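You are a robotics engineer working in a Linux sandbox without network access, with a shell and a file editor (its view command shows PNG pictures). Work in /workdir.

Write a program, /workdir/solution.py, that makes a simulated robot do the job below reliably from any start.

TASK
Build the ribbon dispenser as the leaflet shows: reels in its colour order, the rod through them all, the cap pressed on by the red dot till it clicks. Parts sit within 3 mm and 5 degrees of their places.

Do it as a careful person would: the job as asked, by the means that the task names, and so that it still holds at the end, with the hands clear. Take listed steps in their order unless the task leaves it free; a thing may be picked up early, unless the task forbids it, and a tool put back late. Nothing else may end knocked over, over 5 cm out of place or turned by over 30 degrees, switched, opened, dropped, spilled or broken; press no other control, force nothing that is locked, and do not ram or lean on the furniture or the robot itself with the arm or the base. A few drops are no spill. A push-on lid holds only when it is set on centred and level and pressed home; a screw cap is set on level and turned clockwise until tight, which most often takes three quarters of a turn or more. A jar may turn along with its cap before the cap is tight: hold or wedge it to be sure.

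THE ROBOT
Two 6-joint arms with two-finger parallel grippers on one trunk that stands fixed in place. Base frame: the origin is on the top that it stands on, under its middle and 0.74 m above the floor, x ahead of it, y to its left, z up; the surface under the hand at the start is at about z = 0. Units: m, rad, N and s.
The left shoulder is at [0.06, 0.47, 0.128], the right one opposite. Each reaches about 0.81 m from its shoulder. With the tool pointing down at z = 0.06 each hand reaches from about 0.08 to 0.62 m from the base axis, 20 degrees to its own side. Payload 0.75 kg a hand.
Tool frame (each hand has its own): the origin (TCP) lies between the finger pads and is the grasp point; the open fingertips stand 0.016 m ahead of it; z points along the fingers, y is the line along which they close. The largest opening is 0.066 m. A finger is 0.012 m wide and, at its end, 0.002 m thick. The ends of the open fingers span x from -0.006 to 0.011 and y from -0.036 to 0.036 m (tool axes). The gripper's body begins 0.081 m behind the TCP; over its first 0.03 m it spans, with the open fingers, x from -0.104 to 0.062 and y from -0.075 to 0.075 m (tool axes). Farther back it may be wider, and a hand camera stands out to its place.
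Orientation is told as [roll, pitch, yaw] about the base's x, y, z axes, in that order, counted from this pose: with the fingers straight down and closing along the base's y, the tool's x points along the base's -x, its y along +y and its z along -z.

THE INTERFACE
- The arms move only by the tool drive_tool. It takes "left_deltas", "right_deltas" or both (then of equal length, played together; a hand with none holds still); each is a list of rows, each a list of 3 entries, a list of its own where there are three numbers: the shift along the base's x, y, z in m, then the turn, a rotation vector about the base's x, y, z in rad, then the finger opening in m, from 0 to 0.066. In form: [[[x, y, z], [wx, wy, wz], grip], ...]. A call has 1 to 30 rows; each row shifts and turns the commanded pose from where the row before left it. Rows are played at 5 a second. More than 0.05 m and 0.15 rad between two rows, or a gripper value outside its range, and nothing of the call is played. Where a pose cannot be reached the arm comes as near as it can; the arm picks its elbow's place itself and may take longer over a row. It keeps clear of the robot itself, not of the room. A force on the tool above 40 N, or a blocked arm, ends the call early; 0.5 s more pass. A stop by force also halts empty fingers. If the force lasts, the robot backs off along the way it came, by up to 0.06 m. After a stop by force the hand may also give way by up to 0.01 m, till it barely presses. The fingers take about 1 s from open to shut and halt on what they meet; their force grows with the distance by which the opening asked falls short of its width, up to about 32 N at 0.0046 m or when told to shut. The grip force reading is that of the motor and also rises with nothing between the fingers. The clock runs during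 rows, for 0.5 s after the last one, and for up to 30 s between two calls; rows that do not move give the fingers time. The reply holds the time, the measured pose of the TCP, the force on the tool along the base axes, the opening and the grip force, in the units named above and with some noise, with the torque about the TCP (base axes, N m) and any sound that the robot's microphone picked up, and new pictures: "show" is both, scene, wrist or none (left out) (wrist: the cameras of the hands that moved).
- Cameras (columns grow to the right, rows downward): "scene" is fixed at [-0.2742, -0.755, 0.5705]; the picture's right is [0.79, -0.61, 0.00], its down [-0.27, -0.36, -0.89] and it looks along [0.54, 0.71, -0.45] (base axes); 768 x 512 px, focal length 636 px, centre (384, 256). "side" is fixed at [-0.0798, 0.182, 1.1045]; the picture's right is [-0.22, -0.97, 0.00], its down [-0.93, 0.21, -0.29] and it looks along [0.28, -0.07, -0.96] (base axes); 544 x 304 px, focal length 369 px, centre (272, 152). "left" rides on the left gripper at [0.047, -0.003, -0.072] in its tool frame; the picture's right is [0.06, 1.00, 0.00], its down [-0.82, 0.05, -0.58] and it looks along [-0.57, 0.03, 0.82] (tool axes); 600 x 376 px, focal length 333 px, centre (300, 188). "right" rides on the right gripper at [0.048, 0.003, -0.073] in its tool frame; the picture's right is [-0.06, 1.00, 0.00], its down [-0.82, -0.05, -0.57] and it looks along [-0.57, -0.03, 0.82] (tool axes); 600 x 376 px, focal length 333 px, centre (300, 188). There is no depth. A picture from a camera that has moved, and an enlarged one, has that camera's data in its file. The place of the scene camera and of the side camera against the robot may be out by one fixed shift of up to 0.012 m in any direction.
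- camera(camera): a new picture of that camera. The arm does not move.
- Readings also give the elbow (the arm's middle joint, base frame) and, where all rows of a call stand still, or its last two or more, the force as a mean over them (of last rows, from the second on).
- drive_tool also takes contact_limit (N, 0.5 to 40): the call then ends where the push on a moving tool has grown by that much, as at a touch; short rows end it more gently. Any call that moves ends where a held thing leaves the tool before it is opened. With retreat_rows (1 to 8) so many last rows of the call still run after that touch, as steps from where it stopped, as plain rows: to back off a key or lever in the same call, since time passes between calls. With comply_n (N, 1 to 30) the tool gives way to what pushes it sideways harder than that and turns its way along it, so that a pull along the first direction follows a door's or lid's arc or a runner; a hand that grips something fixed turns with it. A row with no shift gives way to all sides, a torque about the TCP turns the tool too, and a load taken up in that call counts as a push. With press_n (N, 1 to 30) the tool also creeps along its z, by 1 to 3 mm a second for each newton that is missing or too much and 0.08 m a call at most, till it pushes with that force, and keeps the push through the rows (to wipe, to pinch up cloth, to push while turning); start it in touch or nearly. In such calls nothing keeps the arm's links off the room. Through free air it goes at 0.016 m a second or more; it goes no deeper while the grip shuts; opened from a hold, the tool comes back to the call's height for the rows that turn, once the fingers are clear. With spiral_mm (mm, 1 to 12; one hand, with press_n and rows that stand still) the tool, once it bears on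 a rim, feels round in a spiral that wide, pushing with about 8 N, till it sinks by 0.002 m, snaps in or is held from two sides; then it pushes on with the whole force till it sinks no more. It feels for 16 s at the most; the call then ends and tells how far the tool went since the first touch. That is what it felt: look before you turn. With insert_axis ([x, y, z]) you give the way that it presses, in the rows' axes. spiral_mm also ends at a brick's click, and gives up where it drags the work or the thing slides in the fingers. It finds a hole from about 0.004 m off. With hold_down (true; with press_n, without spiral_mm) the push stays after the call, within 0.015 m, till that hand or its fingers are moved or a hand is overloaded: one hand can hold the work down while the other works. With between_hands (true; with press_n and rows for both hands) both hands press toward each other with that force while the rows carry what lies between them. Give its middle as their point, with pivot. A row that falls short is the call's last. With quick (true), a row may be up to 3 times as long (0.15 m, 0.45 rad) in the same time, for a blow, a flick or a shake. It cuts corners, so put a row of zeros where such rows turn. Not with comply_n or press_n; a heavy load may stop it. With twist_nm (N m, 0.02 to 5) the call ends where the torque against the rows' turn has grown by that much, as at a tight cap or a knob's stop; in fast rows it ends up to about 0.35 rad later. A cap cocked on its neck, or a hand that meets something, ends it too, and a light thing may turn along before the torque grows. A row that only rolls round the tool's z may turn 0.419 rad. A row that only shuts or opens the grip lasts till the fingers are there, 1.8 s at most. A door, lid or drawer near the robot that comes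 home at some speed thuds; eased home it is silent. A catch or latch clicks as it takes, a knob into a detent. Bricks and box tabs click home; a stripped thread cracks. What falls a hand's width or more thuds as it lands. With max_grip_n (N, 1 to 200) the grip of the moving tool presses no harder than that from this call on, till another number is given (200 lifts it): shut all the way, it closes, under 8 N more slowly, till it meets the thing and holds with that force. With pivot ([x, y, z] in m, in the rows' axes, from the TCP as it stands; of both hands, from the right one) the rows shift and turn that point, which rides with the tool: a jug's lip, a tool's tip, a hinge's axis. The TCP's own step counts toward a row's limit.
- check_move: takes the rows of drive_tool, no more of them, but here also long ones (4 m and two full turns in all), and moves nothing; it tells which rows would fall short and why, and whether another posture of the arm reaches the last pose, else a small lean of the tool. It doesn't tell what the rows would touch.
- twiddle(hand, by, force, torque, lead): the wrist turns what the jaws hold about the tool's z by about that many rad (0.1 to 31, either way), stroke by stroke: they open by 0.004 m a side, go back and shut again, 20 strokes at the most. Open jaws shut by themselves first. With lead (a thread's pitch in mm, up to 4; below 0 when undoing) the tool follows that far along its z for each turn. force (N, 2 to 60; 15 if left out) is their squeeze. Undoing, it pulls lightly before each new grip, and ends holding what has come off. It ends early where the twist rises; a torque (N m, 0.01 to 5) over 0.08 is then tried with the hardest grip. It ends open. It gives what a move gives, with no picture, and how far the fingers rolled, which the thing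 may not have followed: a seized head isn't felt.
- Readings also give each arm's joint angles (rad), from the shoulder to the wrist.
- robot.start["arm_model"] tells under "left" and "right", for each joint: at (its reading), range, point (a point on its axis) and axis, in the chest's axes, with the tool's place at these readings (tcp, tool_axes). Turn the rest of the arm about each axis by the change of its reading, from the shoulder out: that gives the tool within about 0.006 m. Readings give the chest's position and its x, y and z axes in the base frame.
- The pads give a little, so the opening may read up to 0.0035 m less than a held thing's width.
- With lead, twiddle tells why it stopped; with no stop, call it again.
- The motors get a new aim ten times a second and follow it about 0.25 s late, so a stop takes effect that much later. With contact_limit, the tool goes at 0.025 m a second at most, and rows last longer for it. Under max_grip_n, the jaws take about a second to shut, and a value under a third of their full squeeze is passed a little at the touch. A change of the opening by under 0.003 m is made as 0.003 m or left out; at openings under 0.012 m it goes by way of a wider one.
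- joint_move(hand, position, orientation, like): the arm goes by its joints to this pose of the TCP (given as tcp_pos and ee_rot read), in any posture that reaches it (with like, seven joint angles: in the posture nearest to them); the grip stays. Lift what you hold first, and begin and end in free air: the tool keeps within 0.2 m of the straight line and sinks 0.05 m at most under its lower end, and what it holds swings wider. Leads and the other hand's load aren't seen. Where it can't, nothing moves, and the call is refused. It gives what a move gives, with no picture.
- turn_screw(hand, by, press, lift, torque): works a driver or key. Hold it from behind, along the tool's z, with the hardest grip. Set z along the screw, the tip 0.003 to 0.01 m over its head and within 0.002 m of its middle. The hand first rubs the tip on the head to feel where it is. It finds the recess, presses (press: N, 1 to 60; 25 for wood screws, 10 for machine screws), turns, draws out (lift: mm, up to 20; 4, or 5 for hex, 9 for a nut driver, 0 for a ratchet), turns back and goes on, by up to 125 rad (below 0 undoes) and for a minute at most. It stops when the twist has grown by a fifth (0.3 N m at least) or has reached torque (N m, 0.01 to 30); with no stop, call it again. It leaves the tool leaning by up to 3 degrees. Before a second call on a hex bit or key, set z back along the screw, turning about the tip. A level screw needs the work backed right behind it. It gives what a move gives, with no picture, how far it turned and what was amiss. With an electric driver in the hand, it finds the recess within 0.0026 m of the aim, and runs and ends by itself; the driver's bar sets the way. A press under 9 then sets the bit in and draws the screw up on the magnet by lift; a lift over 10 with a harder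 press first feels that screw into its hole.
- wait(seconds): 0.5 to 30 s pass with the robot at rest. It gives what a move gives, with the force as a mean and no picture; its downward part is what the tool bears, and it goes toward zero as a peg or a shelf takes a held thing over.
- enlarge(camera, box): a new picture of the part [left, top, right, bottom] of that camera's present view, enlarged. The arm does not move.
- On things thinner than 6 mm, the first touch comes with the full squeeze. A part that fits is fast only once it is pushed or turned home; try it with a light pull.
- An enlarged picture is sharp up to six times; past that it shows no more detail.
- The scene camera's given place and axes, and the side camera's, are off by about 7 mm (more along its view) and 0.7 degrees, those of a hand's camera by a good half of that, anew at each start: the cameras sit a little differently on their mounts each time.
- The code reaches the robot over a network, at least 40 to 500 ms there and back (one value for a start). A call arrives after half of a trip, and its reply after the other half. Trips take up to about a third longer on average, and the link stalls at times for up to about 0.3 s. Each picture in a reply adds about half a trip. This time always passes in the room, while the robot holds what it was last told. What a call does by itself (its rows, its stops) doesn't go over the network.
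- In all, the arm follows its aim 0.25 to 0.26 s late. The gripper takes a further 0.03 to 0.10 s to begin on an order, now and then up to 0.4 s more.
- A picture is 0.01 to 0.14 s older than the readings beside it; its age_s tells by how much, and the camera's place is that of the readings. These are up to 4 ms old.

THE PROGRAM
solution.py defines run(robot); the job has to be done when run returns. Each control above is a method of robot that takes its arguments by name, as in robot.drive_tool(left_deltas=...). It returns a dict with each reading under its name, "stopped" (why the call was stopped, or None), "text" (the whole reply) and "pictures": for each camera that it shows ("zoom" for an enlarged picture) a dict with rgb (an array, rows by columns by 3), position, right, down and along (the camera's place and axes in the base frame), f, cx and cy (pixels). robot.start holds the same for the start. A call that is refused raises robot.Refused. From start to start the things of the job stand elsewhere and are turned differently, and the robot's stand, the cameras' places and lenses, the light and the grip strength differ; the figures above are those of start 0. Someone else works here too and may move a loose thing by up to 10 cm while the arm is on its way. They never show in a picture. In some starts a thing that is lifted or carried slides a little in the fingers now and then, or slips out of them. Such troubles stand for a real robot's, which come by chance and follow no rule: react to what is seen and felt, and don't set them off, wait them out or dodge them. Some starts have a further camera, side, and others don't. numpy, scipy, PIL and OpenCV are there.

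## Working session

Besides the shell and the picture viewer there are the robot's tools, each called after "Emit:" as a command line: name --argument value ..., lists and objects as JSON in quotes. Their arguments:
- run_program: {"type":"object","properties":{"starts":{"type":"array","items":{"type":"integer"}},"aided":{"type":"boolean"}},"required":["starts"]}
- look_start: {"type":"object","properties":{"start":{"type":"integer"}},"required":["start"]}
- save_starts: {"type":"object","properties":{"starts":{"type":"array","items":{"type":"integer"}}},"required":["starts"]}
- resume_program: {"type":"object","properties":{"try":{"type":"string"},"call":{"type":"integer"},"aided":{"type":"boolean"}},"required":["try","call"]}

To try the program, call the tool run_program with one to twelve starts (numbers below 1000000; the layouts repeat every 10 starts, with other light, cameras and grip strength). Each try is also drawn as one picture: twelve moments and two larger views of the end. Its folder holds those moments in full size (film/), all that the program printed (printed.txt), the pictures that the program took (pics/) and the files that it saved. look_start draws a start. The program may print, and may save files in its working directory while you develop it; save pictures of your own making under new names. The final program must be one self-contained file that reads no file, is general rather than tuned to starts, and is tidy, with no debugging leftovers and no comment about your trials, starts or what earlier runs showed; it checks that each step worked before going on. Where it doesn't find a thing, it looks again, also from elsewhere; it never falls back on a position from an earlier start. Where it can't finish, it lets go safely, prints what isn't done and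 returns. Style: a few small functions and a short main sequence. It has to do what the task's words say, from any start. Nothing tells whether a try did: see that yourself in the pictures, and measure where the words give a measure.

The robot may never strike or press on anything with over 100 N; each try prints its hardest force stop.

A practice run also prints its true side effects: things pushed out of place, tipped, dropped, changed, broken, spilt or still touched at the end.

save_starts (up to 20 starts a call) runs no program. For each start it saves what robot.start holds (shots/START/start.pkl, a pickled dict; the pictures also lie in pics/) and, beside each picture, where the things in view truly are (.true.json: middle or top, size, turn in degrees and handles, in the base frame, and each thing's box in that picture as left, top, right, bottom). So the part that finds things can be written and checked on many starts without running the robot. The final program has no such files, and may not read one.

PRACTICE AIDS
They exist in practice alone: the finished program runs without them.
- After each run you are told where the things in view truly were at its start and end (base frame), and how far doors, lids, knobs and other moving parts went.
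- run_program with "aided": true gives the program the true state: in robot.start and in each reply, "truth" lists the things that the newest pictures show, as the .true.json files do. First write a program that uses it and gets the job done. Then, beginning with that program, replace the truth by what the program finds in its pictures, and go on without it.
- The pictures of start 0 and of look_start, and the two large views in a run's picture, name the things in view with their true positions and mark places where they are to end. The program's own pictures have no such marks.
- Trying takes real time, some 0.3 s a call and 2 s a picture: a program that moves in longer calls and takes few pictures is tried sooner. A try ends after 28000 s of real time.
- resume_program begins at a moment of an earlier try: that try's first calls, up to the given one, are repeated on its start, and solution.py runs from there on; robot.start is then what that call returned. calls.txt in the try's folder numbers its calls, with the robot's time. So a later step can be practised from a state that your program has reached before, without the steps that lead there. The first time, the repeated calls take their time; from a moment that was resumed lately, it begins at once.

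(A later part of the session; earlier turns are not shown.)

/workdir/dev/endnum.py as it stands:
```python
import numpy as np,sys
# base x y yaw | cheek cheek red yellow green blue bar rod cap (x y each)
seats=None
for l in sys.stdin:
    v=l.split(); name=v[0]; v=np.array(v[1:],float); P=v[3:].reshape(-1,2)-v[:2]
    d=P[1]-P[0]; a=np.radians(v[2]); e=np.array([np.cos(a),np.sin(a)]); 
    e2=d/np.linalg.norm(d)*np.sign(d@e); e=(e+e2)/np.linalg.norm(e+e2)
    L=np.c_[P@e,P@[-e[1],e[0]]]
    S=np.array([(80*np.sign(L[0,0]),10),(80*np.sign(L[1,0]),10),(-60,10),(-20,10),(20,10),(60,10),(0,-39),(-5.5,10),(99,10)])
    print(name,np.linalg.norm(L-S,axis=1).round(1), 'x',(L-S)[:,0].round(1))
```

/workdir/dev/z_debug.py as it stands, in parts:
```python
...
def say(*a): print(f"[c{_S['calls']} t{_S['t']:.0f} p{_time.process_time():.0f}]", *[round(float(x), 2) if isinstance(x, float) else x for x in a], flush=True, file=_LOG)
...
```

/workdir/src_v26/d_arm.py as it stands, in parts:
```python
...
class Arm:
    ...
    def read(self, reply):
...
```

View /workdir/dev/m1.png

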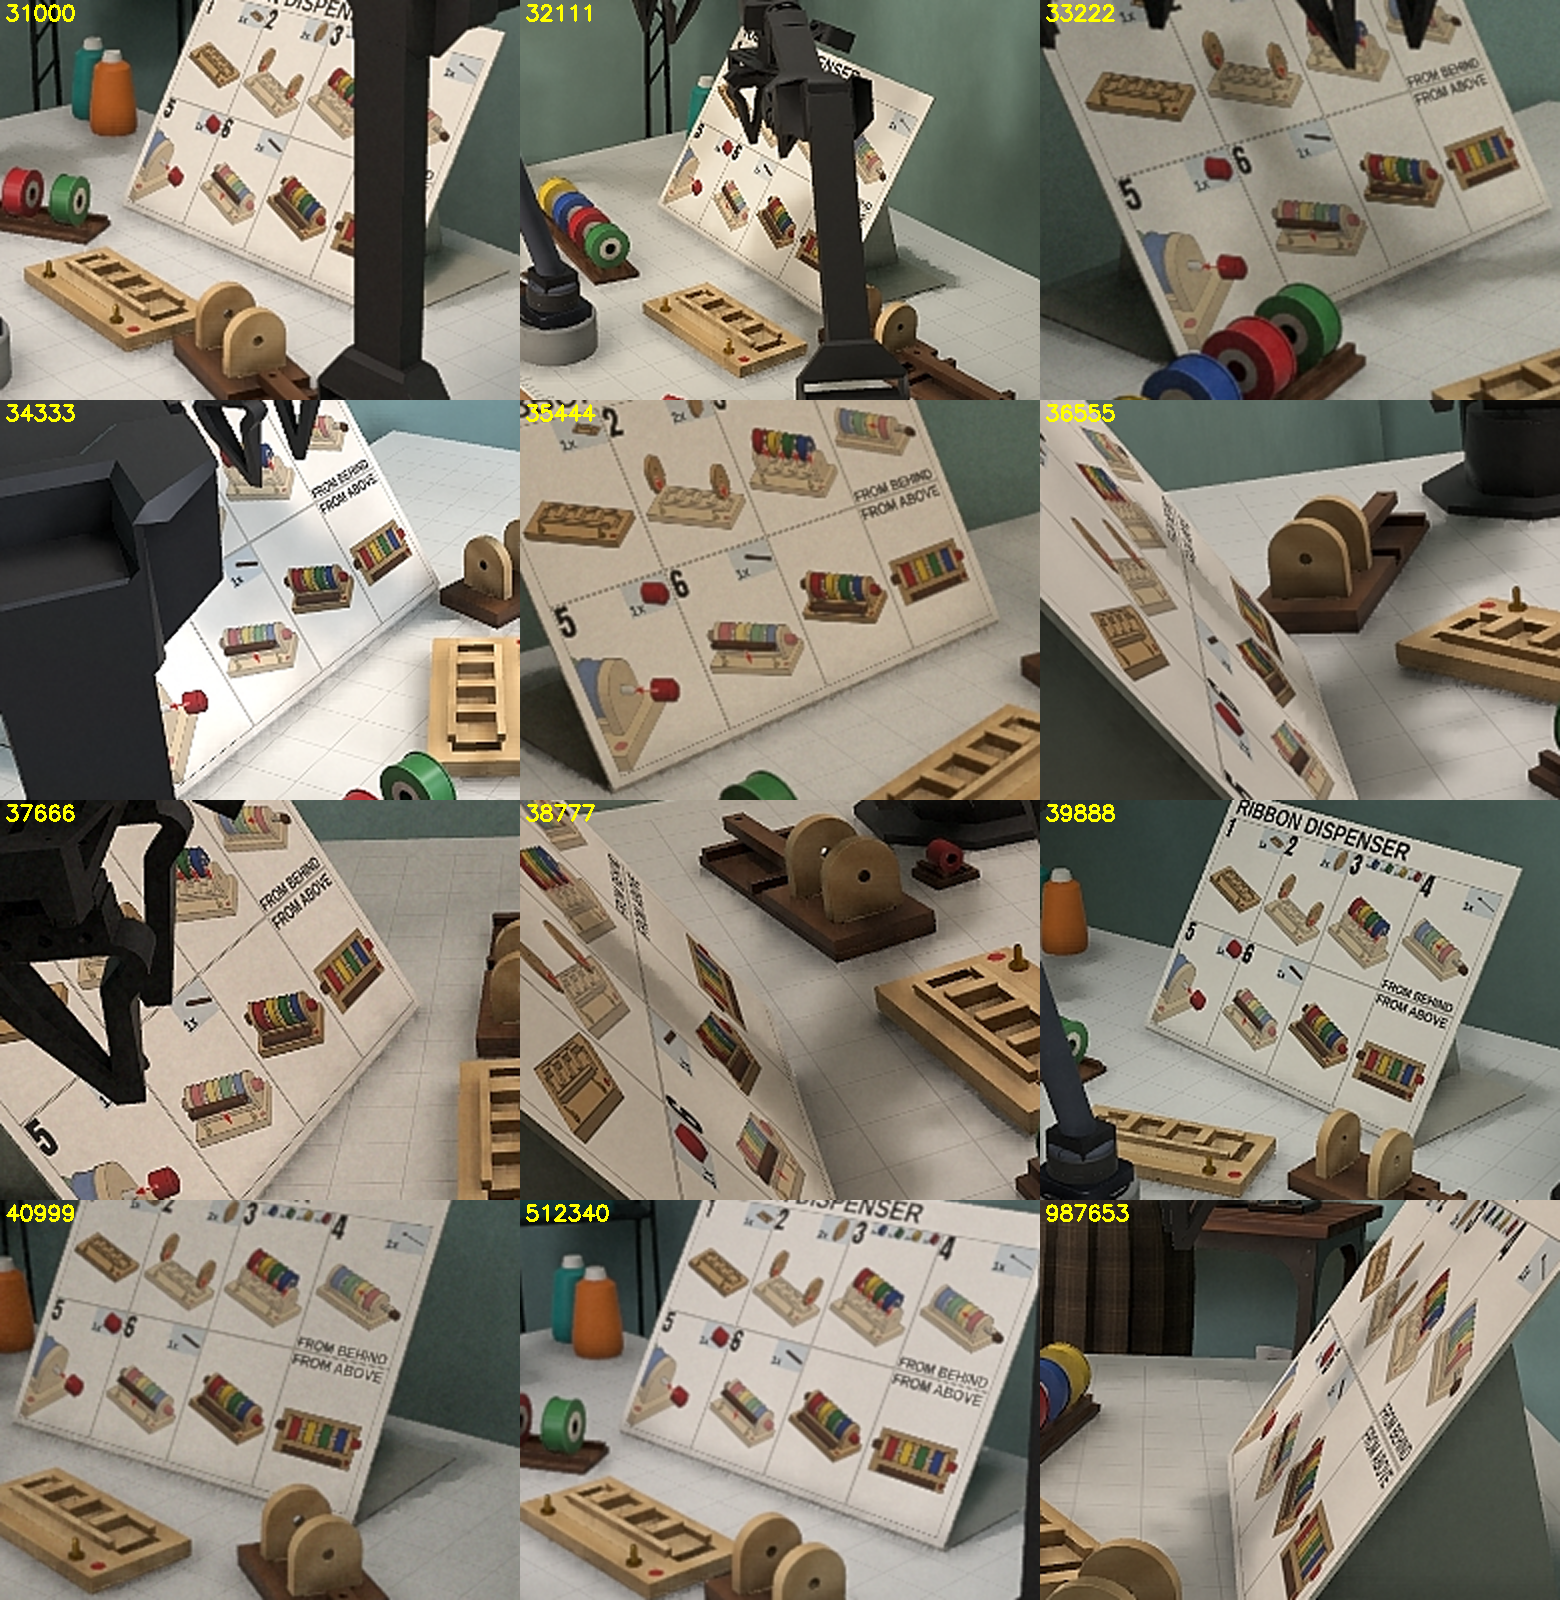

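Emit:
run_program --starts '[9000,9101,9202,9303,9404,9505,9606,9707,9808,9909]'

```text
start 9000: the program ran to its end; ended at 779 s after 470 calls; force stops 0; side effects: none; picture: runs/058_start9000/film.png
truly, at the start (base frame, m): dispenser base middle [0.202, 0.037, 0.018], turned -94.0 degrees; dispenser cheek middle [0.211, -0.124, 0.043], turned -104.0 degrees; dispenser cheek middle [0.196, -0.182, 0.043], turned -104.0 degrees; red satin reel middle [0.249, 0.284, 0.038], turned -61.0 degrees; yellow satin reel middle [0.19, 0.389, 0.038], turned -61.0 degrees; green satin reel middle [0.278, 0.232, 0.038], turned -61.0 degrees; blue satin reel middle [0.219, 0.336, 0.038], turned -61.0 degrees; guide bar middle [0.171, -0.279, 0.024], turned -104.0 degrees; reel rod middle [0.029, 0.167, 0.024], turned 10.0 degrees; red rod cap middle [-0.001, -0.175, 0.02], turned 123.0 degrees; leaflet middle [0.47, 0.051, 0.133], turned -88.0 degrees; reel cradle middle [0.234, 0.31, 0.008], turned -61.0 degrees; parts board middle [0.188, -0.216, 0.009], turned -104.0 degrees; orange overlock cone middle [0.53, 0.505, 0.051], turned -90.0 degrees; rod rest middle [0.03, 0.163, 0.012], turned -80.0 degrees; cap rest middle [-0.001, -0.175, 0.006], turned -57.0 degrees
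truly, at the end (base frame, m): dispenser base middle [0.201, 0.033, 0.018], turned -95.0 degrees; dispenser cheek middle [0.204, -0.047, 0.042], turned -95.0 degrees; dispenser cheek middle [0.217, 0.112, 0.042], turned -95.0 degrees; red satin reel middle [0.216, 0.091, 0.048], turned -95.0 degrees; yellow satin reel middle [0.212, 0.051, 0.048], turned -95.0 degrees; green satin reel middle [0.209, 0.012, 0.048], turned -95.0 degrees; blue satin reel middle [0.206, -0.029, 0.048], turned -95.0 degrees; guide bar middle [0.162, 0.037, 0.027], turned -95.0 degrees; reel rod middle [0.211, 0.038, 0.048], turned -5.0 degrees; red rod cap middle [0.203, -0.066, 0.048], turned -5.0 degrees; reel cradle middle [0.233, 0.31, 0.008], turned -61.0 degrees; parts board middle [0.187, -0.216, 0.009], turned -104.0 degrees; orange overlock cone middle [0.53, 0.505, 0.051], turned -90.0 degrees; teal overlock cone middle [0.55, 0.58, 0.051], turned -90.0 degrees; rod rest middle [0.03, 0.163, 0.012], turned -80.0 degrees
Done.

start 9101: the program ran to its end; ended at 657 s after 394 calls; force stops 0; side effects: none; picture: runs/058_start9101/film.png
truly, at the start (base frame, m): dispenser base middle [0.183, -0.087, 0.018], turned -89.0 degrees; dispenser cheek middle [0.308, -0.195, 0.043], turned -88.0 degrees; dispenser cheek middle [0.31, -0.255, 0.043], turned -88.0 degrees; red satin reel middle [0.168, 0.205, 0.038], turned -99.0 degrees; yellow satin reel middle [0.186, 0.324, 0.038], turned -99.0 degrees; green satin reel middle [0.159, 0.146, 0.038], turned -99.0 degrees; blue satin reel middle [0.177, 0.264, 0.038], turned -99.0 degrees; guide bar middle [0.313, -0.355, 0.024], turned -88.0 degrees; reel rod middle [0.022, 0.214, 0.024], turned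 8.0 degrees; red rod cap middle [0.024, -0.224, 0.02], turned 115.0 degrees; orange overlock cone middle [0.53, 0.405, 0.051], turned -90.0 degrees; parts board middle [0.311, -0.29, 0.009], turned -88.0 degrees; teal overlock cone middle [0.55, 0.48, 0.051], turned -90.0 degrees; reel cradle middle [0.172, 0.235, 0.008], turned -99.0 degrees; leaflet middle [0.417, 0.077, 0.133], turned -93.0 degrees
truly, at the end (base frame, m): dispenser base middle [0.183, -0.088, 0.018], turned -89.0 degrees; dispenser cheek middle [0.195, -0.168, 0.042], turned -89.0 degrees; dispenser cheek middle [0.192, -0.008, 0.042], turned -89.0 degrees; red satin reel middle [0.192, -0.029, 0.048], turned -89.0 degrees; yellow satin reel middle [0.193, -0.07, 0.048], turned -89.0 degrees; green satin reel middle [0.194, -0.109, 0.048], turned -89.0 degrees; blue satin reel middle [0.195, -0.149, 0.048], turned -89.0 degrees; guide bar middle [0.144, -0.089, 0.027], turned -89.0 degrees; reel rod middle [0.193, -0.082, 0.048], turned 1.0 degrees; red rod cap middle [0.196, -0.187, 0.048], turned 2.0 degrees; parts board middle [0.311, -0.29, 0.009], turned -88.0 degrees; reel cradle middle [0.169, 0.235, 0.008], turned -98.0 degrees; orange overlock cone middle [0.53, 0.405, 0.051], turned -90.0 degrees; teal overlock cone middle [0.55, 0.48, 0.051], turned -90.0 degrees; cap rest middle [0.024, -0.224, 0.006], turned -65.0 degrees; rod rest middle [0.024, 0.21, 0.012], turned -82.0 degrees
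Done.

start 9202: the program ran to its end; ended at 835 s after 424 calls; force stops 0; side effects: none; picture: runs/058_start9202/film.png
truly, at the start (base frame, m): dispenser base middle [0.149, -0.046, 0.018], turned -107.0 degrees; dispenser cheek middle [0.223, -0.265, 0.043], turned -88.0 degrees; dispenser cheek middle [0.225, -0.325, 0.043], turned -88.0 degrees; red satin reel middle [0.32, 0.104, 0.038], turned -77.0 degrees; yellow satin reel middle [0.292, 0.221, 0.038], turned -77.0 degrees; green satin reel middle [0.333, 0.046, 0.038], turned -77.0 degrees; blue satin reel middle [0.306, 0.163, 0.038], turned -77.0 degrees; guide bar middle [0.228, -0.425, 0.024], turned -88.0 degrees; reel rod middle [0.11, 0.257, 0.024], turned -25.0 degrees; red rod cap middle [-0.008, -0.265, 0.02], turned 120.0 degrees; leaflet middle [0.491, -0.124, 0.133], turned -92.0 degrees; orange overlock cone middle [0.53, 0.405, 0.051], turned -90.0 degrees; reel cradle middle [0.313, 0.133, 0.008], turned -77.0 degrees; teal overlock cone middle [0.55, 0.48, 0.051], turned -90.0 degrees; rod rest middle [0.109, 0.253, 0.012], turned -115.0 degrees; parts board middle [0.226, -0.36, 0.009], turned -88.0 degrees
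truly, at the end (base frame, m): dispenser base middle [0.149, -0.047, 0.018], turned -107.0 degrees; dispenser cheek middle [0.135, -0.126, 0.042], turned -107.0 degrees; dispenser cheek middle [0.182, 0.026, 0.042], turned -107.0 degrees; red satin reel middle [0.176, 0.007, 0.048], turned -107.0 degrees; yellow satin reel middle [0.164, -0.032, 0.048], turned -107.0 degrees; green satin reel middle [0.152, -0.071, 0.048], turned -107.0 degrees; blue satin reel middle [0.14, -0.109, 0.048], turned -107.0 degrees; guide bar middle [0.111, -0.036, 0.027], turned -107.0 degrees; reel rod middle [0.16, -0.045, 0.048], turned -17.0 degrees; red rod cap middle [0.129, -0.145, 0.048], turned 163.0 degrees; parts board middle [0.23, -0.359, 0.009], turned -89.0 degrees; rod rest middle [0.108, 0.253, 0.012], turned -115.0 degrees; reel cradle middle [0.311, 0.133, 0.008], turned -76.0 degrees; cap rest middle [-0.009, -0.265, 0.006], turned -60.0 degrees; leaflet middle [0.491, -0.124, 0.133], turned -92.0 degrees
Trouble with the guide bar: the guide bar was gripped askew, and now lies where the hand can stand upright
Done.

start 9303: the program ran to its end; ended at 747 s after 418 calls; force stops 0; side effects: none; picture: runs/058_start9303/film.png
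truly, at the start (base frame, m): dispenser base middle [0.176, -0.06, 0.018], turned -63.0 degrees; dispenser cheek middle [0.262, -0.234, 0.043], turned -106.0 degrees; dispenser cheek middle [0.245, -0.292, 0.043], turned -106.0 degrees; red satin reel middle [0.162, 0.17, 0.038], turned -104.0 degrees; yellow satin reel middle [0.191, 0.287, 0.038], turned -104.0 degrees; green satin reel middle [0.147, 0.112, 0.038], turned -104.0 degrees; blue satin reel middle [0.176, 0.228, 0.038], turned -104.0 degrees; guide bar middle [0.217, -0.388, 0.024], turned -106.0 degrees; reel rod middle [0.003, 0.222, 0.024], turned -32.0 degrees; red rod cap middle [0.1, -0.238, 0.02], turned 82.0 degrees; leaflet middle [0.427, -0.042, 0.133], turned -92.0 degrees; orange overlock cone middle [0.53, 0.405, 0.051], turned -90.0 degrees; teal overlock cone middle [0.55, 0.48, 0.051], turned -90.0 degrees; reel cradle middle [0.169, 0.199, 0.008], turned -104.0 degrees; cap rest middle [0.1, -0.238, 0.006], turned -98.0 degrees; parts board middle [0.236, -0.325, 0.009], turned -106.0 degrees
truly, at the end (base frame, m): dispenser base middle [0.177, -0.061, 0.018], turned -63.0 degrees; dispenser cheek middle [0.149, 0.014, 0.042], turned -63.0 degrees; dispenser cheek middle [0.222, -0.128, 0.042], turned -63.0 degrees; red satin reel middle [0.16, -0.005, 0.048], turned -63.0 degrees; yellow satin reel middle [0.177, -0.04, 0.048], turned -63.0 degrees; green satin reel middle [0.196, -0.076, 0.048], turned -63.0 degrees; blue satin reel middle [0.214, -0.112, 0.048], turned -63.0 degrees; guide bar middle [0.142, -0.079, 0.027], turned -63.0 degrees; reel rod middle [0.184, -0.052, 0.048], turned 27.0 degrees; red rod cap middle [0.231, -0.145, 0.048], turned -153.0 degrees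; parts board middle [0.236, -0.325, 0.009], turned -106.0 degrees; orange overlock cone middle [0.53, 0.405, 0.051], turned -90.0 degrees; reel cradle middle [0.167, 0.2, 0.008], turned -104.0 degrees; cap rest middle [0.099, -0.238, 0.006], turned -98.0 degrees; rod rest middle [0.001, 0.218, 0.012], turned -122.0 degrees
Done.

start 9404: the program ran to its end; ended at 821 s after 454 calls; force stops 0; side effects: none; picture: runs/058_start9404/film.png
truly, at the start (base frame, m): dispenser base middle [0.173, -0.049, 0.018], turned -73.0 degrees; dispenser cheek middle [0.267, -0.218, 0.043], turned -98.0 degrees; dispenser cheek middle [0.258, -0.277, 0.043], turned -98.0 degrees; red satin reel middle [0.178, 0.183, 0.038], turned -75.0 degrees; yellow satin reel middle [0.147, 0.299, 0.038], turned -75.0 degrees; green satin reel middle [0.193, 0.125, 0.038], turned -75.0 degrees; blue satin reel middle [0.162, 0.241, 0.038], turned -75.0 degrees; guide bar middle [0.244, -0.376, 0.024], turned -98.0 degrees; reel rod middle [0.028, 0.206, 0.024], turned 24.0 degrees; red rod cap middle [0.075, -0.286, 0.02], turned 73.0 degrees; leaflet middle [0.467, -0.025, 0.133], turned -81.0 degrees; orange overlock cone middle [0.53, 0.455, 0.051], turned -90.0 degrees; teal overlock cone middle [0.55, 0.53, 0.051], turned -90.0 degrees; reel cradle middle [0.17, 0.212, 0.008], turned -75.0 degrees; parts board middle [0.253, -0.312, 0.009], turned -98.0 degrees; rod rest middle [0.031, 0.202, 0.012], turned -66.0 degrees
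truly, at the end (base frame, m): dispenser base middle [0.173, -0.047, 0.018], turned -73.0 degrees; dispenser cheek middle [0.206, -0.121, 0.042], turned -73.0 degrees; dispenser cheek middle [0.159, 0.032, 0.042], turned -73.0 degrees; red satin reel middle [0.165, 0.012, 0.048], turned -73.0 degrees; yellow satin reel middle [0.177, -0.026, 0.048], turned -73.0 degrees; green satin reel middle [0.189, -0.065, 0.048], turned -73.0 degrees; blue satin reel middle [0.199, -0.101, 0.048], turned -73.0 degrees; guide bar middle [0.135, -0.059, 0.027], turned -73.0 degrees; reel rod middle [0.181, -0.039, 0.048], turned -163.0 degrees; red rod cap middle [0.212, -0.14, 0.048], turned -163.0 degrees; parts board middle [0.253, -0.312, 0.009], turned -98.0 degrees; cap rest middle [0.076, -0.287, 0.006], turned -107.0 degrees; reel cradle middle [0.168, 0.212, 0.008], turned -75.0 degrees; orange overlock cone middle [0.53, 0.455, 0.051], turned -90.0 degrees; teal overlock cone middle [0.55, 0.53, 0.051], turned -90.0 degrees; rod rest middle [0.031, 0.202, 0.012], turned -66.0 degrees
Done.

start 9505: the program ran to its end; ended at 897 s after 473 calls; force stops 0; side effects: none; picture: runs/058_start9505/film.png
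truly, at the start (base frame, m): dispenser base middle [0.202, -0.045, 0.018], turned -58.0 degrees; dispenser cheek middle [0.326, -0.224, 0.043], turned -118.0 degrees; dispenser cheek middle [0.298, -0.277, 0.043], turned -118.0 degrees; red satin reel middle [0.223, 0.182, 0.038], turned -76.0 degrees; yellow satin reel middle [0.194, 0.298, 0.038], turned -76.0 degrees; green satin reel middle [0.238, 0.124, 0.038], turned -76.0 degrees; blue satin reel middle [0.208, 0.24, 0.038], turned -76.0 degrees; guide bar middle [0.251, -0.365, 0.024], turned -118.0 degrees; reel rod middle [0.024, 0.224, 0.024], turned -23.0 degrees; red rod cap middle [0.015, -0.286, 0.02], turned 94.0 degrees; leaflet middle [0.464, 0.063, 0.133], turned -95.0 degrees; reel cradle middle [0.216, 0.211, 0.008], turned -76.0 degrees; parts board middle [0.281, -0.307, 0.009], turned -118.0 degrees; rod rest middle [0.023, 0.22, 0.012], turned -113.0 degrees; orange overlock cone middle [0.53, 0.405, 0.051], turned -90.0 degrees
truly, at the end (base frame, m): dispenser base middle [0.204, -0.048, 0.018], turned -57.0 degrees; dispenser cheek middle [0.256, -0.109, 0.042], turned -57.0 degrees; dispenser cheek middle [0.169, 0.024, 0.042], turned -57.0 degrees; red satin reel middle [0.18, 0.007, 0.048], turned -57.0 degrees; yellow satin reel middle [0.201, -0.026, 0.048], turned -57.0 degrees; green satin reel middle [0.223, -0.059, 0.048], turned -57.0 degrees; blue satin reel middle [0.245, -0.094, 0.048], turned -57.0 degrees; guide bar middle [0.171, -0.07, 0.027], turned -57.0 degrees; reel rod middle [0.209, -0.038, 0.048], turned 33.0 degrees; red rod cap middle [0.266, -0.126, 0.048], turned 33.0 degrees; parts board middle [0.281, -0.307, 0.009], turned -118.0 degrees; reel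 cradle middle [0.212, 0.21, 0.008], turned -76.0 degrees; orange overlock cone middle [0.53, 0.405, 0.051], turned -90.0 degrees; teal overlock cone middle [0.55, 0.48, 0.051], turned -90.0 degrees; cap rest middle [0.016, -0.286, 0.006], turned -86.0 degrees; rod rest middle [0.023, 0.22, 0.012], turned -113.0 degrees
Trouble with the cap: a move was cut short: out of reach
Done.

start 9606: the program ran to its end; ended at 962 s after 465 calls; force stops 0; side effects: none; picture: runs/058_start9606/film.png
truly, at the start (base frame, m): dispenser base middle [0.181, 0.062, 0.018], turned -87.0 degrees; dispenser cheek middle [0.186, -0.1, 0.043], turned -91.0 degrees; dispenser cheek middle [0.184, -0.16, 0.043], turned -91.0 degrees; red satin reel middle [0.188, 0.317, 0.038], turned -101.0 degrees; yellow satin reel middle [0.211, 0.435, 0.038], turned -101.0 degrees; green satin reel middle [0.177, 0.258, 0.038], turned -101.0 degrees; blue satin reel middle [0.2, 0.376, 0.038], turned -101.0 degrees; guide bar middle [0.183, -0.26, 0.024], turned -91.0 degrees; reel rod middle [0.01, 0.242, 0.024], turned 7.0 degrees; red rod cap middle [0.098, -0.172, 0.02], turned 127.0 degrees; orange overlock cone middle [0.53, 0.505, 0.051], turned -90.0 degrees; teal overlock cone middle [0.55, 0.58, 0.051], turned -90.0 degrees; reel cradle middle [0.194, 0.347, 0.008], turned -101.0 degrees; parts board middle [0.184, -0.195, 0.009], turned -91.0 degrees
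truly, at the end (base frame, m): dispenser base middle [0.181, 0.058, 0.018], turned -87.0 degrees; dispenser cheek middle [0.195, -0.022, 0.042], turned -87.0 degrees; dispenser cheek middle [0.187, 0.138, 0.042], turned -87.0 degrees; red satin reel middle [0.188, 0.118, 0.048], turned -87.0 degrees; yellow satin reel middle [0.19, 0.077, 0.048], turned -87.0 degrees; green satin reel middle [0.192, 0.037, 0.048], turned -87.0 degrees; blue satin reel middle [0.193, -0.002, 0.048], turned -87.0 degrees; guide bar middle [0.142, 0.056, 0.027], turned -87.0 degrees; reel rod middle [0.19, 0.063, 0.048], turned 3.0 degrees; red rod cap middle [0.195, -0.041, 0.048], turned 3.0 degrees; reel cradle middle [0.192, 0.347, 0.008], turned -101.0 degrees; orange overlock cone middle [0.53, 0.505, 0.051], turned -90.0 degrees; parts board middle [0.184, -0.195, 0.009], turned -91.0 degrees; teal overlock cone middle [0.55, 0.58, 0.051], turned -90.0 degrees; cap rest middle [0.097, -0.172, 0.006], turned -53.0 degrees; rod rest middle [0.009, 0.237, 0.012], turned -83.0 degrees
Done.

start 9707: the program ran to its end; ended at 989 s after 586 calls; force stops 0; side effects: none; picture: runs/058_start9707/film.png
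truly, at the start (base frame, m): dispenser base middle [0.204, -0.039, 0.018], turned -83.0 degrees; dispenser cheek middle [0.232, -0.254, 0.043], turned -81.0 degrees; dispenser cheek middle [0.242, -0.313, 0.043], turned -81.0 degrees; red satin reel middle [0.233, 0.2, 0.038], turned -88.0 degrees; yellow satin reel middle [0.228, 0.32, 0.038], turned -88.0 degrees; green satin reel middle [0.235, 0.14, 0.038], turned -88.0 degrees; blue satin reel middle [0.23, 0.26, 0.038], turned -88.0 degrees; guide bar middle [0.258, -0.412, 0.024], turned -81.0 degrees; reel rod middle [0.085, 0.222, 0.024], turned -1.0 degrees; red rod cap middle [0.144, -0.329, 0.02], turned 101.0 degrees; leaflet middle [0.447, 0.036, 0.133], turned -97.0 degrees; reel cradle middle [0.231, 0.23, 0.008], turned -88.0 degrees; rod rest middle [0.086, 0.218, 0.012], turned -91.0 degrees; orange overlock cone middle [0.53, 0.405, 0.051], turned -90.0 degrees; parts board middle [0.247, -0.348, 0.009], turned -81.0 degrees; cap rest middle [0.144, -0.329, 0.006], turned -79.0 degrees
truly, at the end (base frame, m): dispenser base middle [0.206, -0.047, 0.018], turned -83.0 degrees; dispenser cheek middle [0.226, -0.125, 0.042], turned -83.0 degrees; dispenser cheek middle [0.206, 0.034, 0.042], turned -83.0 degrees; red satin reel middle [0.209, 0.012, 0.048], turned -83.0 degrees; yellow satin reel middle [0.214, -0.028, 0.048], turned -83.0 degrees; green satin reel middle [0.218, -0.067, 0.048], turned -83.0 degrees; blue satin reel middle [0.223, -0.105, 0.048], turned -83.0 degrees; guide bar middle [0.167, -0.052, 0.027], turned -83.0 degrees; reel rod middle [0.215, -0.04, 0.048], turned 7.0 degrees; red rod cap middle [0.228, -0.144, 0.048], turned -173.0 degrees; parts board middle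 [0.248, -0.347, 0.009], turned -81.0 degrees; cap rest middle [0.144, -0.329, 0.006], turned -79.0 degrees; reel cradle middle [0.229, 0.23, 0.008], turned -88.0 degrees; orange overlock cone middle [0.53, 0.405, 0.051], turned -90.0 degrees; rod rest middle [0.086, 0.218, 0.012], turned -91.0 degrees; teal overlock cone middle [0.55, 0.48, 0.051], turned -90.0 degrees
Trouble with the cap: the cap is out of reach
Trouble with the cap: the cap is out of reach
Trouble with the cap: the cap is out of reach
Done.

start 9808: the program ran to its end; ended at 761 s after 377 calls; force stops 0; side effects: none; picture: runs/058_start9808/film.png
truly, at the start (base frame, m): dispenser base middle [0.143, 0.023, 0.018], turned -75.0 degrees; dispenser cheek middle [0.201, -0.144, 0.043], turned -95.0 degrees; dispenser cheek middle [0.195, -0.204, 0.043], turned -95.0 degrees; red satin reel middle [0.23, 0.293, 0.038], turned -90.0 degrees; yellow satin reel middle [0.231, 0.413, 0.038], turned -90.0 degrees; green satin reel middle [0.23, 0.233, 0.038], turned -90.0 degrees; blue satin reel middle [0.231, 0.353, 0.038], turned -90.0 degrees; guide bar middle [0.187, -0.304, 0.024], turned -95.0 degrees; reel rod middle [0.008, 0.249, 0.024], turned -28.0 degrees; red rod cap middle [0.035, -0.22, 0.02], turned 71.0 degrees; reel cradle middle [0.23, 0.323, 0.008], turned -90.0 degrees; orange overlock cone middle [0.53, 0.505, 0.051], turned -90.0 degrees; parts board middle [0.192, -0.239, 0.009], turned -95.0 degrees; teal overlock cone middle [0.55, 0.58, 0.051], turned -90.0 degrees
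truly, at the end (base frame, m): dispenser base middle [0.143, 0.023, 0.018], turned -76.0 degrees; dispenser cheek middle [0.173, -0.052, 0.042], turned -76.0 degrees; dispenser cheek middle [0.133, 0.103, 0.042], turned -76.0 degrees; red satin reel middle [0.138, 0.082, 0.048], turned -76.0 degrees; yellow satin reel middle [0.148, 0.044, 0.048], turned -76.0 degrees; green satin reel middle [0.158, 0.005, 0.048], turned -76.0 degrees; blue satin reel middle [0.168, -0.034, 0.048], turned -76.0 degrees; guide bar middle [0.105, 0.013, 0.027], turned -76.0 degrees; reel rod middle [0.151, 0.031, 0.048], turned 14.0 degrees; red rod cap middle [0.178, -0.07, 0.048], turned -166.0 degrees; reel cradle middle [0.228, 0.323, 0.008], turned -91.0 degrees; parts board middle [0.192, -0.239, 0.009], turned -95.0 degrees; orange overlock cone middle [0.53, 0.505, 0.051], turned -90.0 degrees; rod rest middle [0.006, 0.244, 0.012], turned -117.0 degrees; cap rest middle [0.035, -0.22, 0.006], turned -109.0 degrees; teal overlock cone middle [0.55, 0.58, 0.051], turned -90.0 degrees
Done.

start 9909: the program ran to its end; ended at 687 s after 410 calls; force stops 0; side effects: none; picture: runs/058_start9909/film.png
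truly, at the start (base frame, m): dispenser base middle [0.206, 0.063, 0.018], turned -101.0 degrees; dispenser cheek middle [0.268, -0.128, 0.043], turned -123.0 degrees; dispenser cheek middle [0.236, -0.178, 0.043], turned -123.0 degrees; red satin reel middle [0.236, 0.311, 0.038], turned -104.0 degrees; yellow satin reel middle [0.265, 0.427, 0.038], turned -104.0 degrees; green satin reel middle [0.222, 0.252, 0.038], turned -104.0 degrees; blue satin reel middle [0.25, 0.369, 0.038], turned -104.0 degrees; guide bar middle [0.182, -0.262, 0.024], turned -123.0 degrees; reel rod middle [0.058, 0.201, 0.024], turned 23.0 degrees; red rod cap middle [0.062, -0.232, 0.02], turned 58.0 degrees; reel cradle middle [0.243, 0.34, 0.008], turned -104.0 degrees; orange overlock cone middle [0.53, 0.505, 0.051], turned -90.0 degrees; parts board middle [0.217, -0.208, 0.009], turned -123.0 degrees; teal overlock cone middle [0.55, 0.58, 0.051], turned -90.0 degrees; leaflet middle [0.452, 0.094, 0.133], turned -88.0 degrees
truly, at the end (base frame, m): dispenser base middle [0.206, 0.062, 0.018], turned -101.0 degrees; dispenser cheek middle [0.201, -0.019, 0.042], turned -101.0 degrees; dispenser cheek middle [0.231, 0.138, 0.042], turned -101.0 degrees; red satin reel middle [0.227, 0.117, 0.048], turned -101.0 degrees; yellow satin reel middle [0.219, 0.077, 0.048], turned -101.0 degrees; green satin reel middle [0.212, 0.038, 0.048], turned -101.0 degrees; blue satin reel middle [0.204, 0.0, 0.048], turned -101.0 degrees; guide bar middle [0.167, 0.069, 0.027], turned -101.0 degrees; reel rod middle [0.217, 0.065, 0.048], turned -11.0 degrees; red rod cap middle [0.197, -0.037, 0.048], turned -11.0 degrees; reel cradle middle [0.242, 0.34, 0.008], turned -104.0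 degrees; orange overlock cone middle [0.53, 0.505, 0.051], turned -90.0 degrees; parts board middle [0.217, -0.208, 0.009], turned -123.0 degrees; cap rest middle [0.062, -0.233, 0.006], turned -122.0 degrees; teal overlock cone middle [0.55, 0.58, 0.051], turned -90.0 degrees; rod rest middle [0.06, 0.197, 0.012], turned -67.0 degrees
Done.
```

```bash
cd /workdir; python3 dev/endnum.py <<'E'
9000 201 33 -95 204 -47 217 112 216 91 212 51 209 12 206 -29 162 37 211 38 203 -66
9101 183 -88 -89 195 -168 192 -8 192 -29 193 -70 194 -109 195 -149 144 -89 193 -82 196 -187
9202 149 -47 -107 135 -126 182 26 176 7 164 -32 152 -71 140 -109 111 -36 160 -45 129 -145
9303 177 -61 -63 149 14 222 -128 160 -5 177 -40 196 -76 214 -112 142 -79 184 -52 231 -145
9404 173 -47 -73 206 -121 159 32 165 12 177 -26 189 -65 199 -101 135 -59 181 -39 212 -140
9505 204 -48 -57 256 -109 169 24 180 7 201 -26 223 -59 245 -94 171 -70 209 -38 266 -126
9606 181 58 -87 195 -22 187 138 188 118 190 77 192 37 193 -2 142 56 190 63 195 -41
9707 206 -47 -83 226 -125 206 34 209 12 214 -28 218 -67 223 -105 167 -52 215 -40 228 -144
9808 143 23 -76 173 -52 133 103 138 82 148 44 158 5 168 -34 105 13 151 31 178 -70
9909 206 62 -101 201 -19 231 138 227 117 219 77 212 38 204 0 167 69 217 65 197 -37
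E
for s in 9000 9101 9202 9303 9404 9505 9606 9707 9808 9909; do cmp solution.py runs/058_start$s/solution.py; done; tail -3 runs/058_start9707/calls.txt | cut -c1-300
```

```text
9000 [0.6 0.7 0.9 1.3 0.4 1.4 0.7 0.6 0.6] x [-0.5 -0.1  0.9  1.1  0.3  1.4 -0.7 -0.3 -0.5]
9101 [0.6 0.5 1.2 2.2 1.3 1.5 0.3 0.3 1.2] x [ 0.2  0.2  1.2  2.2  1.2  1.2  0.3 -0.3  0.2]
9202 [0.4 0.5 0.5 1.3 2.1 1.9 0.9 0.4 0.6] x [-0.4  0.5  0.4  1.3  2.1  1.9  0.7  0.4  0.6]
9303 [0.9 0.5 2.4 1.4 2.  2.3 0.4 0.8 0.4] x [0.5 0.1 2.4 1.3 2.  2.3 0.1 0.7 0.4]
9404 [0.4 0.4 1.3 1.1 1.9 1.2 0.9 0.2 1.3] x [ 0.4  0.4  1.2  1.1  1.9 -0.8  0.3  0.2  1.3]
9505 [0.6 0.6 0.8 0.5 0.4 1.2 0.8 0.4 0.7] x [-0.5  0.6  0.8 -0.1 -0.4  0.9  0.4 -0.1  0.2]
9606 [0.6 0.4 0.4 1.5 1.5 1.2 0.1 1.2 1.2] x [0.6 0.4 0.4 1.5 1.5 0.5 0.  1.  0.6]
9707 [0.3 0.4 1.8 2.2 1.4 0.4 0.4 0.4 0.1] x [-0.1 -0.4  1.8  2.1  1.3 -0.3  0.2 -0.3 -0. ]
9808 [0.6 0.  1.6 0.9 1.1 1.4 0.5 0.4 1.1] x [ 0.1 -0.   1.6  0.9  1.1  1.4  0.3 -0.3 -0.2]
9909 [0.6 0.7 2.  2.8 2.5 1.3 0.8 0.5 0.1] x [ 0.5  0.6  2.   2.8  2.4  1.3  0.5  0.5 -0.1]
584 985.3 s drive_tool
585 987.0 s drive_tool
586 988.9 s drive_tool
```

View /workdir/runs/058_start9707/film.png

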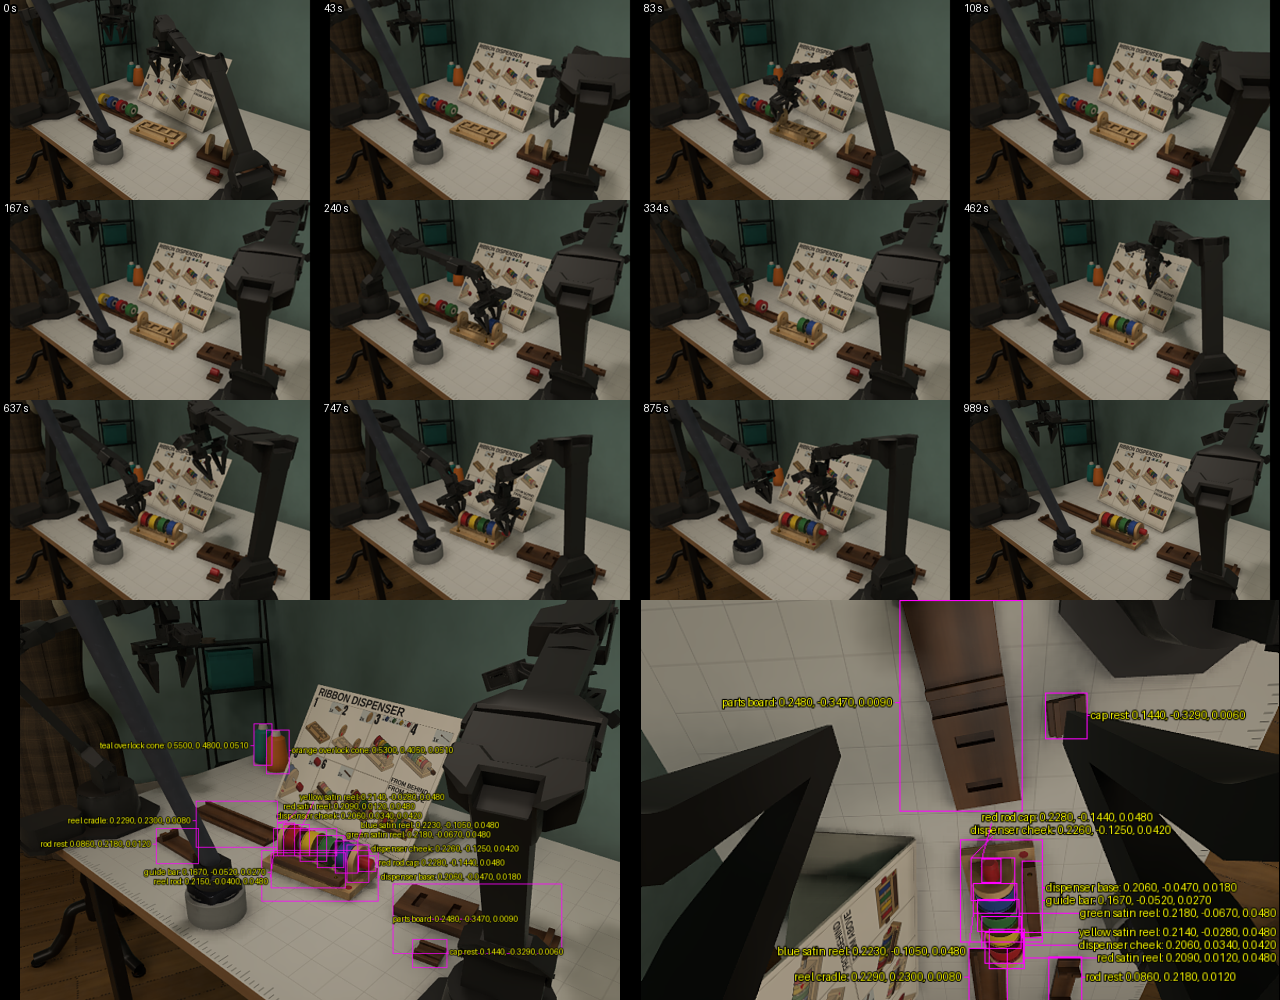

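```bash
cd /workdir; cat dev/build.sh; ls dev dev/resume; cat dev/debug.py 2>/dev/null | head -120; awk '{print $4}' runs/058_start9707/calls.txt | uniq -c | tail -70 | tr '\n' ';' | sed 's/  */ /g'
```

```text
#!/bin/bash
cd /workdir; cat src/[a-y]_*.py > solution.py
if [ "$1" != final ]; then cat dev/z_debug.py >> solution.py
else sed -i -E '/^\s*((for view in views|if [^:]*): )?(say|note)\(/d' solution.py; grep -nE '\b(say|note|tw)\(' solution.py; fi
python3 -c "import ast;ast.parse(open('solution.py').read())" && wc -l solution.py
dev:
an_arm.py
an_arm2.py
an_arm3.py
an_arm4.py
an_arm5.py
an_band.py
an_joint.py
arm.pkl
band.pkl
build.sh
cal_base.py
cal_fing.py
cal_parts.py
col1.py
common.py
endchk.py
endfit.py
endnum.py
endreel.py
exlib.py
lost.pkl
lostchk.py
m1.png
m2.png
mkstate.py
mont.py
p_reach.py
pk.py
reachtest.py
resume
show.py
slips.py
summ.py
t1.py
t2.py
t3.py
t4.py
t5.py
t6.py
t7.py
t_cap.py
t_caprest.py
t_cock.py
t_drop.py
t_drop2.py
t_err.py
t_force.py
t_hand.py
t_lay.py
t_limit.py
t_mast.py
t_moved.py
t_own.py
t_peg.py
t_reach.py
t_roam.py
t_rod.py
t_search.py
t_shaft.py
t_sight.py
t_slip.py
z_debug.py

dev/resume:
7000.pkl
7303.pkl
7606.pkl
7707.pkl
 1 drive_tool; 1 camera; 1 drive_tool; 1 camera; 1 drive_tool; 1 camera; 2 drive_tool; 1 camera; 21 check_move; 4 drive_tool; 1 camera; 2 drive_tool; 1 camera; 21 check_move; 4 drive_tool; 1 camera; 2 drive_tool; 1 camera; 2 drive_tool; 1 camera; 2 drive_tool; 1 camera; 21 check_move; 4 drive_tool; 1 camera; 2 drive_tool; 1 camera; 21 check_move; 3 drive_tool; 1 camera; 13 check_move; 2 drive_tool; 1 camera; 9 drive_tool; 1 camera; 7 drive_tool; 1 camera; 1 drive_tool; 1 camera; 18 drive_tool; 1 camera; 3 drive_tool; 1 camera; 1 check_move; 2 drive_tool; 1 camera; 6 drive_tool; 1 check_move; 2 drive_tool;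 1 camera; 28 drive_tool; 1 camera; 2 drive_tool; 1 check_move; 6 drive_tool; 1 camera; 1 check_move; 3 drive_tool; 1 camera; 9 drive_tool; 2 camera; 5 drive_tool; 2 camera; 3 drive_tool; 2 camera; 1 drive_tool; 2 camera; 3 drive_tool; 2 camera; 7 drive_tool;
```

```bash
cd /workdir; cp solution.py solution_final_v26.py; cat dev/z_debug.py; awk '{print $1,$2,$4}' runs/058_start9707/calls.txt | awk '$3!=p{print} {p=$3}' | sed -n '120,190p' | tr '\n' ';'; cat dev/t_cap.py | head -60
```

```text
import pickle as _pickle, time as _time
np.set_printoptions(precision=2, suppress=True, linewidth=200, legacy='1.25')
_S = dict(n=0, calls=0, t=0, moves=[])
_LOG = open('log.txt', 'w')
def tw(T): return twist(T) / RADIANS
def say(*a): print(f"[c{_S['calls']} t{_S['t']:.0f} p{_time.process_time():.0f}]", *[round(float(x), 2) if isinstance(x, float) else x for x in a], flush=True, file=_LOG)
def _name(shape):
    return next((k for k, v in globals().items() if v is shape and k.isupper()), None)
def _pack(b, bodies):
    d = dict(b.__dict__); d['shape'] = _name(b.shape) or b.shape; d['carrier'] = bodies.index(b.carrier) if b.carrier in bodies else None
    if not isinstance(d['shape'], str): d['shape'] = dict(b.shape.__dict__)
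    return d
def note(label, view, bodies, covers):
    _S['n'] += 1; bodies = list(bodies)
    say(f"#{_S['n']}", label, [f"{_name(b.shape)} {b.match:.2f}/{b.seen:.0f}" + (f" {tw(inv(b.guess) @ b.pose).round(1)}" if i == 0 or b.carrier is None else "") for i, b in enumerate(bodies)])
    _pickle.dump(dict(label=label, jpg=cv2.imencode('.png', view.rgb)[1], f=view.f, centre=view.centre, pose=view.pose, bodies=[_pack(b, bodies) for b in bodies], covers=[_pack(b, []) for b in covers], truth=_S.get('truth')), open(f"n{_S['n']:03d}.pkl", 'wb'))
class _Spy:
    def __init__(self, robot): self._r = robot; self.start = robot.start; self.Refused = robot.Refused
    def __getattr__(self, name):
        f = getattr(self._r, name)
        def call(**kw):
            r = f(**kw); _S['calls'] += 1; _S['t'] = r.get('time_s', _S['t'])
            if r.get('truth'): _S['truth'] = r['truth']
            extra = {k: v for k, v in r.items() if not k.startswith(('left_', 'right_', 'chest', 'left joints', 'right joints')) and k not in ('text', 'pictures', 'truth', 'time_s') and v}
            extra.pop('stops so far', None)
            if extra and name != 'check_move': say('  <<', name, extra)
            if 'left the tool' in str(r.get('stopped')) and 'truth' in self.start:
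                say('   DROP at', r['left_tcp_pos'], r['right_tcp_pos'])
                self._r.wait(seconds=2); _S['calls'] += 1
                for cam in ('left' if 'left hand' in r['stopped'] else 'right', 'scene'):
                    T = self._r.camera(camera=cam)['truth']; _S['calls'] += 1
                    for t in (T['things'] if isinstance(T, dict) else T):
                        if any(w in t['name'] for w in ('cheek', 'satin', 'bar', 'reel rod', 'rod cap')): say('   DROP', cam, t['name'], t['centre'], t.get('yaw'), t.get('tilt'))
            return r
        return call
_move = Arm.move
def _logged(self, *goals, **kw):
    q0, band = self.joints, self.dead_band(goals[-1])
    _move(self, *goals, **kw)
    _S['moves'].append(dict(side=self.side, call=_S['calls'], q0=q0, q=self.joints, goal=goals[-1], at=self.at, band=band, kw=kw, aim=self.aim, err=self.errors, force=self.force, sag=self.sag))
Arm.move = _logged
_run = run
def run(robot):
    try: _run(_Spy(robot))
    finally: _pickle.dump(_S['moves'], open('moves.pkl', 'wb'))
_watch = Bench.watch
def _watched(self, arm, *a, **k):
    r = _watch(self, arm, *a, **k)
    for p in self.parts:
        if p.hand and _S.get('truth'):
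            w = self.where(p) @ shift(80.5 if p is self.rod else 0, 0, -6.5 if p.shape is CHEEK else 0)
            T = _S['truth']; T = T['things'] if isinstance(T, dict) else T
            t = min(T, key=lambda t: np.linalg.norm(1e3 * np.array(t['centre']) - w[:3, 3]))
            b = [u for u in T if 'base' in u['name']]
            if b: _S['tb'] = b[0]
            b = _S.get('tb')
            if b:
                B = pose(1e3 * np.array(b['centre']) * [1, 1, 0]) @ turn(Z, b['yaw'])
                if B[1, 0] > 0: B = B @ turn(Z, 180)
                say('   truth', t['name'], 'rel est-true', carry(inv(self.base), w[:3, 3]) - carry(inv(B), 1e3 * np.array(t['centre'])), 'tilt', t['tilt'], 'est pitch', np.degrees(np.arcsin((inv(self.base) @ w)[2, 0])), b['centre'], b['yaw'])
    return r
Bench.watch = _watched
def _save(bench, index):
    side = lambda a: a.side if a else None
    st = dict(arms={a.side: {k: v for k, v in a.__dict__.items() if k != 'robot'} for a in (bench.left, bench.right)},
              parts=[dict(pose=p.pose, on_base=p.on_base, in_hand=p.in_hand, taken=p.taken, hand=side(p.hand)) for p in bench.parts],
              bench={k: v for k, v in bench.__dict__.items() if k in ('base', 'level', 'lost', 'doubt', 'post')}, helper=side(bench.helper), index=index, calls=_S['calls'])
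    _pickle.dump(st, open(f"state{index}.pkl", 'wb'))
    say('STEP', index, 'call', _S['calls'])
_persist = persist
_RESUME = None
def persist(bench, step, arm, part):
    index = _S['step'] = _S.get('step', -1) + 1
    if _RESUME and index < _RESUME['index']: return True
    _save(bench, index)
    return _persist(bench, step, arm, part)
_binit = Bench.__init__
def _bench_init(self, robot):
    global _RESUME
    import os
    import glob
    if robot.start['time_s'] < 1: return _binit(self, robot)
    states = [_pickle.load(open(f, 'rb')) for f in glob.glob('/workdir/dev/resume/*.pkl')]
    _RESUME = st = min(states, key=lambda s: sum(np.abs(s['arms'][k]['joints'] - np.array(robot.start[f'{k}_joint angles'])[JOINTS]).sum() for k in s['arms']))
    _ainit = Arm.__init__
    def ainit(a, robot, side): a.__dict__.update(st['arms'][side]); a.robot = robot
    Arm.__init__ = ainit; _binit(self, robot); Arm.__init__ = _ainit
    arms = {'left': self.left, 'right': self.right, None: None}
    for p, d in zip(self.parts, st['parts']): p.__dict__.update(d); p.hand = arms[d['hand']]
    self.__dict__.update(st['bench']); self.helper = arms[st['helper']]; _S['calls'] = st['calls']
Bench.__init__ = _bench_init
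269 509.2 drive_tool;270 509.4 camera;271 512.1 drive_tool;272 512.3 camera;273 515.0 drive_tool;274 515.2 camera;275 517.9 drive_tool;276 518.1 camera;277 520.7 drive_tool;278 520.9 camera;279 532.6 drive_tool;280 532.8 camera;281 544.6 drive_tool;286 553.0 camera;288 556.0 drive_tool;293 564.2 camera;294 566.7 drive_tool;295 566.9 camera;296 569.5 drive_tool;297 569.8 camera;298 572.3 drive_tool;299 572.5 camera;300 574.7 drive_tool;302 576.7 camera;303 579.8 drive_tool;304 580.0 camera;305 582.3 drive_tool;306 582.5 camera;307 585.0 drive_tool;308 585.2 camera;309 587.7 drive_tool;310 587.9 camera;311 601.8 drive_tool;313 603.8 camera;314 605.4 check_move;335 617.3 drive_tool;339 623.1 camera;340 625.4 drive_tool;342 627.5 camera;343 629.2 check_move;364 640.7 drive_tool;368 646.8 camera;369 651.0 drive_tool;371 653.0 camera;372 656.3 drive_tool;374 658.3 camera;375 661.0 drive_tool;377 663.0 camera;378 664.6 check_move;399 676.4 drive_tool;403 682.2 camera;404 684.5 drive_tool;406 686.5 camera;407 688.1 check_move;428 699.8 drive_tool;431 704.1 camera;432 708.4 check_move;445 715.1 drive_tool;447 717.2 camera;448 719.1 drive_tool;457 737.8 camera;458 743.5 drive_tool;465 754.3 camera;466 761.2 drive_tool;467 761.4 camera;468 767.5 drive_tool;486 791.9 camera;487 794.6 drive_tool;490 798.7 camera;491 809.1 check_move;492 811.1 drive_tool;from common import *
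ims=[]
v,B,C,d=getnote('013_start1',60)
ev=colour_evidence(v,'red',C)
b=search(v,CAP,'red',shift(z=20),C); print(b.match,b.seen,tw(b.pose))
best=[]
for L in (25,):
  for ch in (3,3.5,4):
    for r in (7,7.3,7.6,8):
      S=Shape().lathe((0,0,0),X,[(-L/2,11),(L/2-ch,11),(L/2,r)])
      f=fitted(v,S,upright(b.pose),C,(5,5,5,1,1,4))
      t=Trace(v,f,[f,*C],3); m,w=t.misses(1.0)
      best.append(((t.share*w).sum()/t.share.sum(),f.match,L,ch,r,f))
best.sort(key=lambda x:-x[0])
for x in best[:8]: print(x[:5],tw(x[5].pose))
im=overlay(v,[best[0][5]],C,5); raw=overlay(v,[],C,5)
mont([np.clip(i[300:1000,1150:1850]*1.6,0,255).astype(np.uint8) for i in (im,raw)],2,'/workdir/dev/m1.png',1)
```

```bash
cd /workdir; python3 - <<'E'
f='dev/z_debug.py'; s=open(f).read()
if 'CHECK' not in s:
    s=s.replace("            if extra and name != 'check_move'","            if name == 'check_move' and 'fall short' in r['text']: say('  CHECK', r['text'][:420].replace('\\n', ' '))\n            if 'out of reach' in r['text'] and name != 'check_move': say('  REACH', r['text'][:420].replace('\\n', ' '))\n            if extra and name != 'check_move'")
    open(f,'w').write(s)
E
dev/build.sh; grep -n "def choose_hold" -A16 src/g_job.py
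```

```text
1499 solution.py
180:def choose_hold(bench, arm, part):
181-    """The tool's pose on the part and in the room, such that the arm reaches both the part and its seat."""
182-    for margin, (place, lean, roll) in itertools.product((10, 4, 0), part.holds):
183-        hold = hold_pose(arm, place, lean)
184-        grasp, seat = part.pose @ turn(X, roll) @ hold, bench.base @ part.seat
185-        ends = [end for at in (grasp, seat @ shift(*part.clear) @ hold, seat @ hold) for end in nearby(arm, at, margin)]
186-        above = grasp @ shift(z=-60)
187-        if upright(grasp, part) and arm.reaches(raised(above), above, grasp, raised(grasp), *ends):
188-            say("hold", place, lean, roll, "margin", margin)
189-            return hold, grasp
190-    part.pose = None
191-    raise Trouble(f"the {part.name} is out of reach")
192-
193-
194-def approach(bench, arm, part):
195-    """Bring the open hand over the part, until a close look shows it where it was thought to be."""
196-    arm.grip = OPEN
```

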